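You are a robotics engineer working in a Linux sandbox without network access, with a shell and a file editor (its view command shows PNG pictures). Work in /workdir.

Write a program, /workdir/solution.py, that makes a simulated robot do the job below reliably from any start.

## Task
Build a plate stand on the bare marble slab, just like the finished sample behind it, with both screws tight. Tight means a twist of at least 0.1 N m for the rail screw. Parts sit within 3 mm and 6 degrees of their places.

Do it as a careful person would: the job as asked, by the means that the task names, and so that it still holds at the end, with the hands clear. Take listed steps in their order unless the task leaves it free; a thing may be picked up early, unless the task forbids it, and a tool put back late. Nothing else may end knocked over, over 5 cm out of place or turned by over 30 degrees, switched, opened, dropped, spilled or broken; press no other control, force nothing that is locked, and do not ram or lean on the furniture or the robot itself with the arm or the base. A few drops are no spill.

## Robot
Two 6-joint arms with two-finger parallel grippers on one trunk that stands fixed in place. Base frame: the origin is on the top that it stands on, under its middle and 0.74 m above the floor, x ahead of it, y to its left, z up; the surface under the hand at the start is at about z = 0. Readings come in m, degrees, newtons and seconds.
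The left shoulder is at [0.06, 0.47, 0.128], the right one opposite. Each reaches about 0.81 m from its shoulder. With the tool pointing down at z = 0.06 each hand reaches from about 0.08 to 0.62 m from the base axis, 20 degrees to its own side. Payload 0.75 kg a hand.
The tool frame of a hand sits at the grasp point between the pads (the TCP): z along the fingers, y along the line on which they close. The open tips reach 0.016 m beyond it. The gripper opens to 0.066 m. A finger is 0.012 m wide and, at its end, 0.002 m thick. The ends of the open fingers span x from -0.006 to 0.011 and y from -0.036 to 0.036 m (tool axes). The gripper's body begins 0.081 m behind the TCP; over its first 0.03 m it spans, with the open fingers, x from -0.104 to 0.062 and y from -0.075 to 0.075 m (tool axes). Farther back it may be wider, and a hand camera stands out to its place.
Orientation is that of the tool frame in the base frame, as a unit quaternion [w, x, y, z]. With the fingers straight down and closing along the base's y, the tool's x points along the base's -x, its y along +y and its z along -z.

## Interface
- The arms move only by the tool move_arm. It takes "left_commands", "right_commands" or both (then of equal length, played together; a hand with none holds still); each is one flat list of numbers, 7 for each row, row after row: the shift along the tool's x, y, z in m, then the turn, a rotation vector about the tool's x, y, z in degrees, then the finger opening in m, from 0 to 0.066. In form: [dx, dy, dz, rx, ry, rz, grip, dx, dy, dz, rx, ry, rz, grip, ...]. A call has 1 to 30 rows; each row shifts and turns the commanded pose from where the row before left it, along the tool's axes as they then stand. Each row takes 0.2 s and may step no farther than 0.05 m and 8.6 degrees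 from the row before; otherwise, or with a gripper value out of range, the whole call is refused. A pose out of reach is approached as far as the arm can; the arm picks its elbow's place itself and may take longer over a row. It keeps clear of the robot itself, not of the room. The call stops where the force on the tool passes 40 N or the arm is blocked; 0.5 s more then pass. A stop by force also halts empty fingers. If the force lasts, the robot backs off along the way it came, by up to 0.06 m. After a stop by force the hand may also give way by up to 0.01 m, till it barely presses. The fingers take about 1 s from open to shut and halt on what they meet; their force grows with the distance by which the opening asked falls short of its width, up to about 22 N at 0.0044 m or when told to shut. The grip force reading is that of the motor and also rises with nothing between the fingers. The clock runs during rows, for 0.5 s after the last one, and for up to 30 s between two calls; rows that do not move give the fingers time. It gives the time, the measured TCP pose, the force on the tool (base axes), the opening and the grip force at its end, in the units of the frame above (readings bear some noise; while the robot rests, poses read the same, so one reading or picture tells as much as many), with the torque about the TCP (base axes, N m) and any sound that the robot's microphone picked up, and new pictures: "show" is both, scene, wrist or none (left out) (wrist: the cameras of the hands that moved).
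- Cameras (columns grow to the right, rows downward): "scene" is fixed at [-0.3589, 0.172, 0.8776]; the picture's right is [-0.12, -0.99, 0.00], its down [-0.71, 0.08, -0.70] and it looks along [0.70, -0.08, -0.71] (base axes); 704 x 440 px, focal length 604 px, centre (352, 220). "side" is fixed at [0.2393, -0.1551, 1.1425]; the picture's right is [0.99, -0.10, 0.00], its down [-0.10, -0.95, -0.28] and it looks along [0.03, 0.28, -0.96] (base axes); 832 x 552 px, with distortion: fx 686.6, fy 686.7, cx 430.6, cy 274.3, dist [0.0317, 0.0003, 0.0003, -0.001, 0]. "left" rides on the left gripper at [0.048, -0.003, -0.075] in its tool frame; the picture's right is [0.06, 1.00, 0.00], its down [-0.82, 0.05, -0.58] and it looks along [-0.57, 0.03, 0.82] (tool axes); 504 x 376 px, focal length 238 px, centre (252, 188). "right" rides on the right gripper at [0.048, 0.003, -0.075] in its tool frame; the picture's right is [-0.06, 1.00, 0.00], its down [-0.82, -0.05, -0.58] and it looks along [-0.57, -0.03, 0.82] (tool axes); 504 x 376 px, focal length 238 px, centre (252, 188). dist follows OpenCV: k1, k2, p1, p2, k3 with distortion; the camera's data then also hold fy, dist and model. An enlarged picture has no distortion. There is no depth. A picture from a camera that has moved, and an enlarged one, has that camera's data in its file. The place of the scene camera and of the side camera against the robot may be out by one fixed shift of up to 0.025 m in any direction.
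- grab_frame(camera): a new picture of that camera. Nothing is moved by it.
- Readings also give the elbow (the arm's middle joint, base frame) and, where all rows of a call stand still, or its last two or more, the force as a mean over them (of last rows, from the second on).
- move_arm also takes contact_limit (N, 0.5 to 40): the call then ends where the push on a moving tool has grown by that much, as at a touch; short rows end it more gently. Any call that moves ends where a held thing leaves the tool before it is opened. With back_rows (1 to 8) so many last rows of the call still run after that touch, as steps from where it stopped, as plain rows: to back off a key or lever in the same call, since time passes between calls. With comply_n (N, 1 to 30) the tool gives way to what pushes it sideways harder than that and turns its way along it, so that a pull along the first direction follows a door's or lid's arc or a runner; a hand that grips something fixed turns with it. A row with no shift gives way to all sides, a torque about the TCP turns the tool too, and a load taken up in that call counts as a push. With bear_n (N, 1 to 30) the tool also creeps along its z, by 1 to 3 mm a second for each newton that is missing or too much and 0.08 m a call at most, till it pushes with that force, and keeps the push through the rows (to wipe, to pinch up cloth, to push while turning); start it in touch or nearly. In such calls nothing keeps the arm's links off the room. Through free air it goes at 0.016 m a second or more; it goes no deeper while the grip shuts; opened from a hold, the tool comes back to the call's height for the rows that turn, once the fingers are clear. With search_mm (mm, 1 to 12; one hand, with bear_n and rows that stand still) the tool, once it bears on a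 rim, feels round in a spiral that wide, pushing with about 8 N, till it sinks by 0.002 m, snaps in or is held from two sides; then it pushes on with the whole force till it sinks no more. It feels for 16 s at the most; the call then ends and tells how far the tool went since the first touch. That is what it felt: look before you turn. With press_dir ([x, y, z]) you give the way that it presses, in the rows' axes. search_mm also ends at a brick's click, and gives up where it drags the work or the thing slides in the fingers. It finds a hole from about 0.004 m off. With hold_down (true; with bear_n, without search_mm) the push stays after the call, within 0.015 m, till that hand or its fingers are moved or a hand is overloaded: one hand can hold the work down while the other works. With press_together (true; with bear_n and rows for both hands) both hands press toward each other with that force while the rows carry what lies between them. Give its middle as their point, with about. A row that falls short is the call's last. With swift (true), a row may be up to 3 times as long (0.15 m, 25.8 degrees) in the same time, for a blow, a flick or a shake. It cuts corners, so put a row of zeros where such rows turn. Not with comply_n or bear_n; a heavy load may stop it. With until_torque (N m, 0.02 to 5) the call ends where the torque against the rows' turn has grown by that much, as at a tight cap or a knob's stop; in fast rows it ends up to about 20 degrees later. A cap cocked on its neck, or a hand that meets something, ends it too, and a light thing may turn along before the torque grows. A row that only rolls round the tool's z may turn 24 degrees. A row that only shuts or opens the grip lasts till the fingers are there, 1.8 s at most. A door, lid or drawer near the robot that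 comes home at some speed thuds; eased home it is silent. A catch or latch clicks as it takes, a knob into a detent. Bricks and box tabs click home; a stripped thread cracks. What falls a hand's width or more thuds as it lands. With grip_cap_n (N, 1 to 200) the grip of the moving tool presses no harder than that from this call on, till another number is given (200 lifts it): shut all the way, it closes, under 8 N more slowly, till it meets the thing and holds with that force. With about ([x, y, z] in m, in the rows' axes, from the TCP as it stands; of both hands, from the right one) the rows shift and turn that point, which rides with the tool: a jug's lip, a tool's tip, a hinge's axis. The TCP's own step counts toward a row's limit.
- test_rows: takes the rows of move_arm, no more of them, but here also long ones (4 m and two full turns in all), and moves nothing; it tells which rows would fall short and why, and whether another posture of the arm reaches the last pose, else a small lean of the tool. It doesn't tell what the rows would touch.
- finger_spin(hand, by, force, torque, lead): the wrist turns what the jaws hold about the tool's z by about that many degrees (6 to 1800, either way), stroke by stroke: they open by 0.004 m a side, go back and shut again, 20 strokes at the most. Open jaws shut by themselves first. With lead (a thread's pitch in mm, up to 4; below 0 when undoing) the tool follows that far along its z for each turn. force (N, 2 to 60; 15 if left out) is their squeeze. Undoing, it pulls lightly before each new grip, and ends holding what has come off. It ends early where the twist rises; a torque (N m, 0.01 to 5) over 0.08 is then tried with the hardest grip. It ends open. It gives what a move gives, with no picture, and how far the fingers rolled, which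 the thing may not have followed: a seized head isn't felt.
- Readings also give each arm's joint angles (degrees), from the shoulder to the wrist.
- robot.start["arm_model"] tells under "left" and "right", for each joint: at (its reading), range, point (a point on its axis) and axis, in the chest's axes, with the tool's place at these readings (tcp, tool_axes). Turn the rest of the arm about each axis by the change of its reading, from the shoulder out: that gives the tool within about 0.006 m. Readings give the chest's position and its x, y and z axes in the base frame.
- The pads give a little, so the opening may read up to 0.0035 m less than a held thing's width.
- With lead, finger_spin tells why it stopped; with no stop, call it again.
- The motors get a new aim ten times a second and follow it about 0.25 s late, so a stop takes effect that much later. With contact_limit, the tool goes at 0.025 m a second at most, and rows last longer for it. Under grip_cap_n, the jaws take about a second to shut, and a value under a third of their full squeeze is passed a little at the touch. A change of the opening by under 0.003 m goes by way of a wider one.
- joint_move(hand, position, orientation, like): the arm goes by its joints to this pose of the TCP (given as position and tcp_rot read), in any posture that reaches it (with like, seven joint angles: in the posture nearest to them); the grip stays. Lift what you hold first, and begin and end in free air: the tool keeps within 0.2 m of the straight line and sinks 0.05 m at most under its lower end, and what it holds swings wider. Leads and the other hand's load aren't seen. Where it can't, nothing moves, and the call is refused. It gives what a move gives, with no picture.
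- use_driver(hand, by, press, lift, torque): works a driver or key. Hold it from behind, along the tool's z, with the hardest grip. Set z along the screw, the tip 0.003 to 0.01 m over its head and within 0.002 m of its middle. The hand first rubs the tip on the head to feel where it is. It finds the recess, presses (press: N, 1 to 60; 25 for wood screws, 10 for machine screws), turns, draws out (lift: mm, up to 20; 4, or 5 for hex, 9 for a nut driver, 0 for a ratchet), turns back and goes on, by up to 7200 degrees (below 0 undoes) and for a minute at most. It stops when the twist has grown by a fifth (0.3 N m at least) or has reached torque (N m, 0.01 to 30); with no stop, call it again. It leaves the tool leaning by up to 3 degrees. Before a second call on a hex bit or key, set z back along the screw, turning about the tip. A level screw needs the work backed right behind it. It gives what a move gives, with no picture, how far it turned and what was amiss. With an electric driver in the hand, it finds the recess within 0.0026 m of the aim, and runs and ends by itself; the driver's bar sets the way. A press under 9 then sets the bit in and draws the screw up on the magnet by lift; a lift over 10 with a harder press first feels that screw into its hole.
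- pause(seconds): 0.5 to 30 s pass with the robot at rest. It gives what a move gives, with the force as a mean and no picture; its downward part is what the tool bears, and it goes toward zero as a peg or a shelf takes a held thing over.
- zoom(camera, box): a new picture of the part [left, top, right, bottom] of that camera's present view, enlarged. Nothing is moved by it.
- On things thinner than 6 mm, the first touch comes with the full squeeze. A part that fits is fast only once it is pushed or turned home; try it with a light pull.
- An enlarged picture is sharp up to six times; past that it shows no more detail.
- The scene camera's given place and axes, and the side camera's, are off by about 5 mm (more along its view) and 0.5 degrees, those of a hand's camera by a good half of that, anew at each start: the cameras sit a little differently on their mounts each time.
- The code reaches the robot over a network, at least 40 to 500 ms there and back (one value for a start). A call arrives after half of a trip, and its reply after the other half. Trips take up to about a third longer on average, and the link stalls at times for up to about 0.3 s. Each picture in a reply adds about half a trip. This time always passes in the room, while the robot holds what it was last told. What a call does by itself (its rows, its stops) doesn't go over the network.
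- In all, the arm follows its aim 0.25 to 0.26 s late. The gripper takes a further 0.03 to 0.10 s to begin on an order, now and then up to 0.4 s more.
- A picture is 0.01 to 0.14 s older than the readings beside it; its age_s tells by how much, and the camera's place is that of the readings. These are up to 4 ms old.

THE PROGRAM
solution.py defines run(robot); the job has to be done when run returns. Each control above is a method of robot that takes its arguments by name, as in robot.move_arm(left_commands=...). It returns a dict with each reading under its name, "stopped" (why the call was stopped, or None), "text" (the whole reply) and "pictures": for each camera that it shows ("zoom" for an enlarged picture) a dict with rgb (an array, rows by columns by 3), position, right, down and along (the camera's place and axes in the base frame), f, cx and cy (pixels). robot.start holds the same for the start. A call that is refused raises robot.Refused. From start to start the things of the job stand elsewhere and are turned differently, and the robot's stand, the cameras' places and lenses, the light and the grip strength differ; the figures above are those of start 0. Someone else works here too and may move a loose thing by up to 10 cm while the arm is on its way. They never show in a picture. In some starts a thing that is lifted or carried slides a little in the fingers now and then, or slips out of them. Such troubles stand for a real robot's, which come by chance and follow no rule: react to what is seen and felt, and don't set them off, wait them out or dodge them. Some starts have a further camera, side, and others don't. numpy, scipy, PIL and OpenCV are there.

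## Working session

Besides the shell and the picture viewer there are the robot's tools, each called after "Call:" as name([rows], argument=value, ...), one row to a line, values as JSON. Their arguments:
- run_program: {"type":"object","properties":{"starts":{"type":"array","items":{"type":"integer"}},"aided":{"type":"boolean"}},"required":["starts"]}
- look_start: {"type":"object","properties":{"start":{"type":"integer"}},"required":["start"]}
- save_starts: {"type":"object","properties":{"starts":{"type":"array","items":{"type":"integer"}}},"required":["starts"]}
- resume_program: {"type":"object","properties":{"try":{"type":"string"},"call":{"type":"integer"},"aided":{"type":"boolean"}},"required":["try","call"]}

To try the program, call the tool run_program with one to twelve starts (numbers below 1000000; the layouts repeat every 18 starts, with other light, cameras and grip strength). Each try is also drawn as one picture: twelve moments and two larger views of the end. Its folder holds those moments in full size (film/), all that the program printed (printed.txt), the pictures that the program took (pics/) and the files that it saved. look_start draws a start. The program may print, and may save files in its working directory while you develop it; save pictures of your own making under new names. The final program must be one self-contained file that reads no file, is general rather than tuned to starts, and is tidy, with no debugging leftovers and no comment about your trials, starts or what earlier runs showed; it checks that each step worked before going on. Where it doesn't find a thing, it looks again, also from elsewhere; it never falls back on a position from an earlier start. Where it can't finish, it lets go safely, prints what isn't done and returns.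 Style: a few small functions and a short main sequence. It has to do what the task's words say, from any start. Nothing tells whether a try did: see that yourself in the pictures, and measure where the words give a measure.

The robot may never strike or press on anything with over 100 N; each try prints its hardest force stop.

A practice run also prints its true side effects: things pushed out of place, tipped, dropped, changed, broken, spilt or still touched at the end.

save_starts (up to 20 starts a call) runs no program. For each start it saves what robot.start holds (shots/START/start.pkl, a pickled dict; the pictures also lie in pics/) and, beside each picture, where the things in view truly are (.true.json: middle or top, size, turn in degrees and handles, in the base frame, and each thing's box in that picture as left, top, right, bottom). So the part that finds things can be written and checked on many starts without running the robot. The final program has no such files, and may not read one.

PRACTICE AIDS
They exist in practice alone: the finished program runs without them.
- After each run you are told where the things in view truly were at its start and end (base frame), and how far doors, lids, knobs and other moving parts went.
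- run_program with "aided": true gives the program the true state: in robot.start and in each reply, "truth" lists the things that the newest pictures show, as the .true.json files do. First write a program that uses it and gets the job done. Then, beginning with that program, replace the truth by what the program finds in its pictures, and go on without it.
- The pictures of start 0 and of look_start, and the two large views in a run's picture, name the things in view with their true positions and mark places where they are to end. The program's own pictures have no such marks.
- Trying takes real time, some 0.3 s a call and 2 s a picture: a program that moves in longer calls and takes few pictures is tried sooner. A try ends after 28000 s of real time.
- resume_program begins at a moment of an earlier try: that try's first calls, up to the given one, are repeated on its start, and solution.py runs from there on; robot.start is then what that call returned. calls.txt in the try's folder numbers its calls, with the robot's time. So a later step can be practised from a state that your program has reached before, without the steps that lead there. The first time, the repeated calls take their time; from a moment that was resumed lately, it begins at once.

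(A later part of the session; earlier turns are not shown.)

Call:
run_program(starts=[7], aided=true)

```text
start 7: the program ran to its end; ended at 25 s after 21 calls; force stops 0; side effects: none; picture: runs/042_start7/film.png
truly, at the start (base frame, m): beech rail middle [0.524, 0.302, 0.01], turned 107.0 degrees; short peg middle [0.266, 0.426, 0.039], turned 88.0 degrees; short peg middle [0.265, 0.39, 0.039], turned 88.0 degrees; short peg middle [0.263, 0.354, 0.039], turned 88.0 degrees; short peg middle [0.262, 0.318, 0.039], turned 88.0 degrees; short peg middle [0.26, 0.282, 0.039], turned 88.0 degrees; beech rail middle [0.404, 0.311, 0.01], turned -83.0 degrees; long peg middle [0.314, 0.424, 0.059], turned 88.0 degrees; long peg middle [0.313, 0.388, 0.059], turned 88.0 degrees; long peg middle [0.311, 0.353, 0.059], turned 88.0 degrees; long peg middle [0.31, 0.317, 0.059], turned 88.0 degrees; long peg middle [0.308, 0.281, 0.059], turned 88.0 degrees; cutlery beaker middle [0.545, 0.123, 0.043], turned 69.0 degrees; rail screw middle [0.259, 0.243, 0.022], turned 88.0 degrees; rail screw middle [0.307, 0.241, 0.022], turned 88.0 degrees; bare marble slab middle [0.35, 0.0, 0.016], turned -90.0 degrees
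truly, at the end (base frame, m): beech rail middle [0.524, 0.302, 0.01], turned 107.0 degrees; short peg middle [0.266, 0.426, 0.039], turned 88.0 degrees; short peg middle [0.265, 0.39, 0.039], turned 88.0 degrees; short peg middle [0.263, 0.354, 0.039], turned 88.0 degrees; short peg middle [0.262, 0.318, 0.039], turned 88.0 degrees; short peg middle [0.26, 0.282, 0.039], turned 88.0 degrees; beech rail middle [0.404, 0.311, 0.01], turned -83.0 degrees; long peg middle [0.314, 0.424, 0.059], turned 88.0 degrees; long peg middle [0.313, 0.388, 0.059], turned 88.0 degrees; long peg middle [0.311, 0.353, 0.059], turned 88.0 degrees; long peg middle [0.31, 0.317, 0.059], turned 88.0 degrees; long peg middle [0.308, 0.281, 0.059], turned 88.0 degrees; cutlery beaker middle [0.545, 0.123, 0.043], turned 69.0 degrees; rail screw middle [0.259, 0.243, 0.022], turned 88.0 degrees; rail screw middle [0.307, 0.241, 0.022], turned 88.0 degrees; cross screwdriver middle [0.485, -0.142, 0.015], turned -91.0 degrees
pause 1.2 [0.2891, 0.0117, 0.2021] [64.5, 54.3, 0.0, 6.3, 0.1, 121.2, 64.4] 
pause 2.3 [0.2891, 0.0117, 0.2019] [64.5, 54.3, 0.0, 6.3, 0.1, 121.2, 64.4] 
pause 3.5 [0.2892, 0.0117, 0.2018] [64.5, 54.3, 0.0, 6.3, 0.1, 121.2, 64.4] 
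pause 4.7 [0.2892, 0.0118, 0.2017] [64.5, 54.4, 0.0, 6.3, 0.1, 121.2, 64.4] 
out 5.6 [0.2892, 0.0118, 0.2016] [64.5, 54.4, 0.0, 6.3, 0.1, 121.2, 64.4] 
hold 6.8 [0.2895, 0.0118, 0.2016] [64.5, 54.4, 0.0, 6.3, 0.1, 121.2, 64.4] 
in 8.2 [0.2872, 0.0074, 0.1923] [64.5, 57.3, 0.0, 2.3, 0.1, 124.7, 64.4] 
up 9.1 [0.2854, 0.0037, 0.1938] [64.5, 57.3, 0.0, 2.1, 0.1, 125.8, 64.4] 
out 10.1 [0.2899, 0.013, 0.1911] [64.5, 54.8, 0.0, 7.7, 0.1, 120.5, 64.4] 
hold 11.3 [0.2898, 0.0129, 0.1911] [64.5, 54.8, 0.0, 7.8, 0.1, 120.5, 64.4] 
in 12.7 [0.287, 0.0074, 0.1861] [64.5, 58.2, 0.0, 2.0, 0.1, 125.0, 64.4] 
up 13.6 [0.2868, 0.0065, 0.1864] [64.5, 58.1, 0.0, 2.0, 0.1, 125.2, 64.4] 
out 14.7 [0.2895, 0.0121, 0.1933] [64.5, 55.1, 0.0, 6.7, 0.1, 121.2, 64.4] 
hold 15.8 [0.2895, 0.0121, 0.1934] [64.5, 55.0, 0.0, 6.8, 0.1, 121.2, 64.4] 
in 17.1 [0.2869, 0.0069, 0.195] [64.5, 56.4, 0.0, 3.6, 0.1, 124.2, 64.4] 
up 18.0 [0.2855, 0.0036, 0.1981] [64.5, 56.5, 0.0, 2.8, 0.1, 125.4, 64.4] 
out 19.1 [0.2893, 0.0119, 0.1925] [64.5, 55.8, 0.0, 5.3, 0.1, 122.0, 64.4] 
hold 20.3 [0.2894, 0.0118, 0.1927] [64.5, 55.8, 0.0, 5.3, 0.1, 122.0, 64.4] 
in 21.7 [0.2867, 0.0064, 0.1954] [64.5, 56.9, 0.0, 2.5, 0.1, 124.8, 64.4] 
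up 22.6 [0.2841, 0.0009, 0.1986] [64.5, 56.8, 0.0, 2.0, 0.1, 126.6, 64.4] 
park 24.8 [0.4467, -0.136, 0.2535] [40.8, 50.8, 0.0, 1.9, 0.0, 126.7, 40.9]
```

```bash
cd /workdir; cat > solution.py <<'E'
def run(robot):
    def tell(tag, r): print(tag, r['clock'], r['right_position'], r['right_joint angles'], r.get('text', '').split('0.0, 1.0]]')[-1][-120:].replace('\n', ' ')); return r
    tell('park', robot.joint_move(hand="right", position=[0.33, -0.45, 0.26], orientation=[0, 0, 1, 0], like=[0, 0, 0, 90, 0, 90, 0]))
    tell('up', robot.joint_move(hand="right", position=[0.434, -0.47, 0.545], orientation=[0.3827, 0, 0.9239, 0], like=[0, 15, 0, 4, 0, 116, 0]))
    robot.grab_frame(camera="scene")
E
```

```text
(no output)
```

Call:
run_program(starts=[7], aided=true)

```text
start 7: the program ran to its end; ended at 6 s after 3 calls; force stops 0; side effects: none; picture: runs/043_start7/film.png
truly, at the start (base frame, m): beech rail middle [0.524, 0.302, 0.01], turned 107.0 degrees; short peg middle [0.266, 0.426, 0.039], turned 88.0 degrees; short peg middle [0.265, 0.39, 0.039], turned 88.0 degrees; short peg middle [0.263, 0.354, 0.039], turned 88.0 degrees; short peg middle [0.262, 0.318, 0.039], turned 88.0 degrees; short peg middle [0.26, 0.282, 0.039], turned 88.0 degrees; beech rail middle [0.404, 0.311, 0.01], turned -83.0 degrees; long peg middle [0.314, 0.424, 0.059], turned 88.0 degrees; long peg middle [0.313, 0.388, 0.059], turned 88.0 degrees; long peg middle [0.311, 0.353, 0.059], turned 88.0 degrees; long peg middle [0.31, 0.317, 0.059], turned 88.0 degrees; long peg middle [0.308, 0.281, 0.059], turned 88.0 degrees; cutlery beaker middle [0.545, 0.123, 0.043], turned 69.0 degrees; rail screw middle [0.259, 0.243, 0.022], turned 88.0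 degrees; rail screw middle [0.307, 0.241, 0.022], turned 88.0 degrees; bare marble slab middle [0.35, 0.0, 0.016], turned -90.0 degrees
truly, at the end (base frame, m): beech rail middle [0.524, 0.302, 0.01], turned 107.0 degrees; short peg middle [0.266, 0.426, 0.039], turned 88.0 degrees; short peg middle [0.265, 0.39, 0.039], turned 88.0 degrees; short peg middle [0.263, 0.354, 0.039], turned 88.0 degrees; short peg middle [0.262, 0.318, 0.039], turned 88.0 degrees; short peg middle [0.26, 0.282, 0.039], turned 88.0 degrees; beech rail middle [0.404, 0.311, 0.01], turned -83.0 degrees; long peg middle [0.314, 0.424, 0.059], turned 88.0 degrees; long peg middle [0.313, 0.388, 0.059], turned 88.0 degrees; long peg middle [0.311, 0.353, 0.059], turned 88.0 degrees; long peg middle [0.31, 0.317, 0.059], turned 88.0 degrees; long peg middle [0.308, 0.281, 0.059], turned 88.0 degrees; cutlery beaker middle [0.545, 0.123, 0.043], turned 69.0 degrees; rail screw middle [0.259, 0.243, 0.022], turned 88.0 degrees; rail screw middle [0.307, 0.241, 0.022], turned 88.0 degrees; peg block middle [0.286, 0.335, 0.011], turned -92.0 degrees
park 2.7 [0.4314, -0.1192, 0.2534] [43.4, 50.8, 0.0, 1.9, -0.2, 126.7, 43.5] 
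up 5.2 [0.441, -0.4693, 0.5373] [0.0, 14.8, 0.0, 6.5, 0.2, 115.2, 0.0]
```

```bash
cd /workdir; for f in runs/036_*/trace.txt; do echo $f; awk '/=== mount/{p=$4} p=="rail" && (/ sight/ || /in hand/ || /grip \[/){print}' $f | cut -c1-150 | grep -B2 sight | grep -v "^--" | cut -c1-130; done | grep -v "grip" | head -80
```

```text
runs/036_start1/trace.txt
69    in hand True 142 0.77 [-0.1  0.3 -0.2  0.2 -0.  -0.2] [-30.1  -0.1  27.3] true [391.  30.] z[52. 73.] tilt 0 yaw 90.0
72    in hand True 157 0.85 [ 0.  -0.1 -0.1 -0.  -0.  -0. ] [-30.2  -0.1  27.4] true [392.  30.] z[25. 46.] tilt 0 yaw 90.0
79    sight True 211 0.89 [ 0.  -0.4 -0.1 -0.1  0.1 -0.2] true [392.  30.] z[18. 38.] tilt 0 yaw 90.0
96    in hand True 112 0.75 [ 0.  -0.2 -0.  -0.4 -0.  -0.1] [ 7.5  0.  21.1] true [308.  30.] z[52. 72.] tilt 0 yaw -90.0
99    in hand True 127 0.85 [ 0.   0.  -0.1  0.1 -0.  -0. ] [ 7.5  0.1 21.2] true [308.  30.] z[26. 46.] tilt 0 yaw -90.0
106    sight True 212 0.90 [-0.1 -0.2 -0.1 -0.1  0.3 -0.1] true [308.  30.] z[18. 38.] tilt 0 yaw -90.0
runs/036_start10/trace.txt
83    in hand True 135 0.91 [-0.  -0.   0.1 -0.2  0.   0. ] [ 7.8 -0.  19.9] true [393.  30.] z[38. 69.] tilt 3 yaw -90.0
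86    in hand True 141 0.95 [ 0.  -0.1 -0.1 -0.5  0.  -0.1] [ 7.7 -0.  20. ] true [393.  30.] z[24. 46.] tilt 1 yaw -91.0
93    sight True 193 0.82 [ 1.3 -0.5  0.2  0.   1.  -0.8] true [394.  30.] z[18. 38.] tilt 0 yaw -91.0
110    in hand True 127 0.85 [-0.1 -0.   0.1 -0.4  0.   0. ] [ 7.8 -0.1 20.5] true [307.  30.] z[50. 73.] tilt 1 yaw -90.0
113    in hand True 131 0.87 [ 0.  -0.  -0.1 -0.  -0.  -0. ] [ 7.8 -0.  20.6] true [308.  30.] z[26. 46.] tilt 0 yaw -90.0
120    sight True 209 0.89 [ 0.2 -0.5  0.1 -0.1  0.4 -0. ] true [308.  30.] z[18. 38.] tilt 0 yaw -90.0
runs/036_start11/trace.txt
102    in hand True 125 0.86 [ 0.  -0.  -0.  -0.3 -0.   0. ] [ 7.6 -0.1 21.7] true [395.  27.] z[36. 72.] tilt 4 yaw -90.0
105    in hand True 127 0.87 [-0. -0. -0.  0. -0. -0.] [ 7.6 -0.1 21.8] true [392.  30.] z[25. 45.] tilt 0 yaw -90.0
112    sight True 202 0.86 [ 0.  -0.4 -0.1  0.   0.5 -0.1] true [392.  30.] z[18. 38.] tilt 0 yaw -90.0
134    in hand True 126 0.85 [-0.  -0.1 -0.1 -0.4 -0.   0. ] [ 8.2 -0.1 21.2] true [310.  29.] z[37. 67.] tilt 3 yaw -89.0
137    in hand True 128 0.86 [ 0.  -0.   0.  -0.1 -0.  -0. ] [ 8.2 -0.1 21.2] true [309.  30.] z[27. 48.] tilt 0 yaw -90.0
144    sight True 198 0.84 [ 0.9 -0.5  0.1 -0.   0.7 -0.4] true [309.  30.] z[18. 38.] tilt 0 yaw -90.0
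runs/036_start12/trace.txt
67    in hand True 115 0.78 [ 0.2  0.1  0.3 -0.2 -0.   0.1] [ 9.1  0.2 21.4] true [391.  29.] z[52. 73.] tilt 0 yaw -90.0
70    in hand True 121 0.82 [-0.  -0.1 -0.1 -0.3  0.   0.1] [ 9.   0.1 21.5] true [391.  30.] z[25. 46.] tilt 1 yaw -90.0
77    sight True 204 0.86 [ 0.1 -0.6 -0.1 -0.1  0.8 -0. ] true [392.  30.] z[18. 38.] tilt 0 yaw -90.0
94    in hand True 117 0.79 [ 0.1  0.   0.3 -0.4  0.   0.1] [ 8.4  0.1 20.6] true [308.  31.] z[52. 73.] tilt 0 yaw 90.0
97    in hand True 128 0.85 [ 0.  -0.  -0.1 -0.1 -0.  -0. ] [ 8.3  0.1 20.7] true [308.  30.] z[25. 46.] tilt 0 yaw 90.0
104    sight True 190 0.81 [-0.4 -0.3  0.1 -0.1 -0.2  0.2] true [308.  30.] z[18. 38.] tilt 0 yaw 90.0
runs/036_start13/trace.txt
77    in hand True 126 0.85 [-0.   0.1  0.2  0.  -0.  -0.2] [ 8.8 -0.  20.4] true [292.  30.] z[51. 73.] tilt 0 yaw 90.0
80    in hand True 134 0.90 [-0.  -0.1 -0.1 -0.1 -0.  -0. ] [ 8.7 -0.  20.6] true [293.  30.] z[26. 47.] tilt 0 yaw 90.0
87    sight True 211 0.89 [ 0.6 -0.5  0.1 -0.  -0.2 -0.1] true [293.  30.] z[18. 38.] tilt 0 yaw 90.0
124    in hand True 131 0.88 [ 0.  -0.   0.  -0.2 -0.   0. ] [ 7.5  0.  21.1] true [208.  29.] z[38. 69.] tilt 3 yaw -90.0
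127    in hand True 132 0.89 [-0.  -0.1 -0.  -0.5 -0.   0.1] [ 7.4  0.  21.2] true [208.  30.] z[25. 47.] tilt 0 yaw -90.0
135    sight True 211 0.89 [ 0.  -0.4  0.2 -0.   0.2 -0.2] true [208.  30.] z[18. 38.] tilt 0 yaw -90.0
runs/036_start14/trace.txt
88    in hand True 69 0.38 [-0.1  0.3 -0.4  0.3  0.1 -0.1] [-10.6  -0.1  42.4] true [392.  31.] z[51. 72.] tilt 0 yaw 90.0
91    in hand True 113 0.62 [ 0.   0.1  0.1 -0.  -0.1 -0.1] [-10.6  -0.1  42.3] true [391.  30.] z[27. 47.] tilt 0 yaw 90.0
98    sight True 211 0.89 [ 0.1 -0.3  0.2 -0.   0.2  0.1] true [392.  30.] z[18. 38.] tilt 0 yaw 90.0
125    in hand True 126 0.85 [-0.   0.4  0.1  2.3 -0.1  0.3] [ 8.2 -0.  20.9] true [308.  29.] z[43. 65.] tilt 0 yaw -90.0
128    in hand True 121 0.82 [ 0.1 -0.1 -0.1 -0.6 -0.  -0. ] [ 8.   0.1 21. ] true [308.  30.] z[24. 47.] tilt 1 yaw -90.0
135    sight True 172 0.73 [ 0.4 -0.3  0.2 -0.   0.2 -0.2] true [309.  30.] z[18. 38.] tilt 0 yaw -90.0
runs/036_start3/trace.txt
99    in hand True 121 0.85 [-0.  0.  0. -0.  0. -0.] [ 5.1  0.  22.4] true [394.  28.] z[43. 69.] tilt 1 yaw -90.0
102    in hand True 131 0.92 [-0.  -0.1 -0.  -0.5  0.   0.1] [ 5.   0.  22.5] true [391.  30.] z[24. 47.] tilt 1 yaw -90.0
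110    sight True 208 0.88 [-0.4  0.2  0.4 -0.   0.2  0.1] true [392.  30.] z[18. 38.] tilt 0 yaw -90.0
142    in hand True 125 0.86 [ 0.  -0.1 -0.1 -0.4 -0.   0. ] [ 8.1  0.1 24.1] true [309.  28.] z[37. 68.] tilt 3 yaw -90.0
145    in hand True 124 0.87 [-0.  -0.3 -0.1 -1.3  0.  -0.1] [ 7.8  0.  24.2] true [308.  30.] z[24. 50.] tilt 1 yaw -90.0
152    sight True 200 0.85 [-0.5  0.2  0.3  0.  -0.2  0.2] true [308.  30.] z[18. 38.] tilt 0 yaw -90.0
runs/036_start5/trace.txt
88    in hand True 127 0.85 [ 0.1  0.4 -1.4 -0.2  0.   0.1] [ 8.7  0.1 22.3] true [390.  31.] z[49. 70.] tilt 0 yaw -90.0
91    in hand True 137 0.91 [ 0.  -0.1 -0.1 -0.1  0.  -0. ] [ 8.6  0.1 22.4] true [392.  30.] z[25. 45.] tilt 0 yaw -90.0
99    sight True 197 0.83 [ 0.9 -0.4 -0.1 -0.1  0.5 -0.5] true [393.  30.] z[18. 38.] tilt 0 yaw -91.0
146    in hand True 127 0.86 [ 0.  0.  0.  0.  0. -0.] [ 6.5  0.2 21.2] true [309.  30.] z[35. 67.] tilt 3 yaw -90.0
149    in hand True 130 0.88 [-0.  0. -0.  0.  0.  0.] [ 6.5  0.1 21.2] true [308.  30.] z[26. 46.] tilt 0 yaw -90.0
156    sight True 208 0.88 [-0.1  0.4  0.  -0.1  0.6 -0.2] true [308.  30.] z[18. 38.] tilt 0 yaw -90.0
runs/036_start6/trace.txt
86    in hand True 117 0.80 [-0.1 -0.  -1.8 -0.1  0.   0. ] [ 9.5 -0.1 23. ] true [391.  29.] z[51. 72.] tilt 0 yaw -90.0
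89    in hand True 129 0.88 [-0.  -0.  -0.  -0.1  0.   0. ] [ 9.5 -0.2 23. ] true [392.  30.] z[24. 45.] tilt 0 yaw -90.0
96    sight True 203 0.86 [ 1.5 -0.3  0.1 -0.   0.7 -0.8] true [394.  30.] z[18. 38.] tilt 0 yaw -91.0
139    in hand True 121 0.82 [-0.2  0.   0.2 -0.1  0.   0. ] [ 9.  -0.2 20.9] true [306.  31.] z[52. 73.] tilt 0 yaw -90.0
142    in hand True 128 0.86 [ 0. -0. -0. -0. -0.  0.] [ 9.  -0.2 20.9] true [308.  30.] z[25. 45.] tilt 0 yaw -90.0
149    sight True 207 0.88 [ 0.1 -0.2  0.2 -0.1  0.2  0. ] true [308.  30.] z[18. 38.] tilt 0 yaw -90.0
runs/036_start7/trace.txt
runs/036_start8/trace.txt
77    in hand True 125 0.84 [ 0.  -0.   0.  -0.3 -0.   0. ] [ 6.8 -0.1 19.9] true [393.  27.] z[40. 73.] tilt 3 yaw -90.0
80    in hand True 131 0.89 [ 0.  -0.3 -0.1 -2.1 -0.  -0.1] [ 6.5 -0.1 20.1] true [392.  31.] z[21. 50.] tilt 2 yaw -90.0
88    sight True 197 0.83 [ 0.3 -0.4  0.2 -0.  -0.2  0.1] true [392.  30.] z[18. 38.] tilt 0 yaw -90.0
105    in hand True 156 0.84 [ 0.1 -0.2 -0.1  0.  -0.   0.5] [-31.2   0.1  28.6] true [309.  31.] z[51. 72.] tilt 0 yaw 91.0
108    in hand True 170 0.91 [-0.   0.   0.1 -0.1 -0.  -0.1] [-31.2   0.1  28.6] true [308.  30.] z[27. 47.] tilt 0 yaw 90.0
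115    sight True 213 0.90 [ 0.   0.3  0.1 -0.   0.2  0. ] true [308.  30.] z[18. 38.] tilt 0 yaw 90.0
runs/036_start9/trace.txt
```

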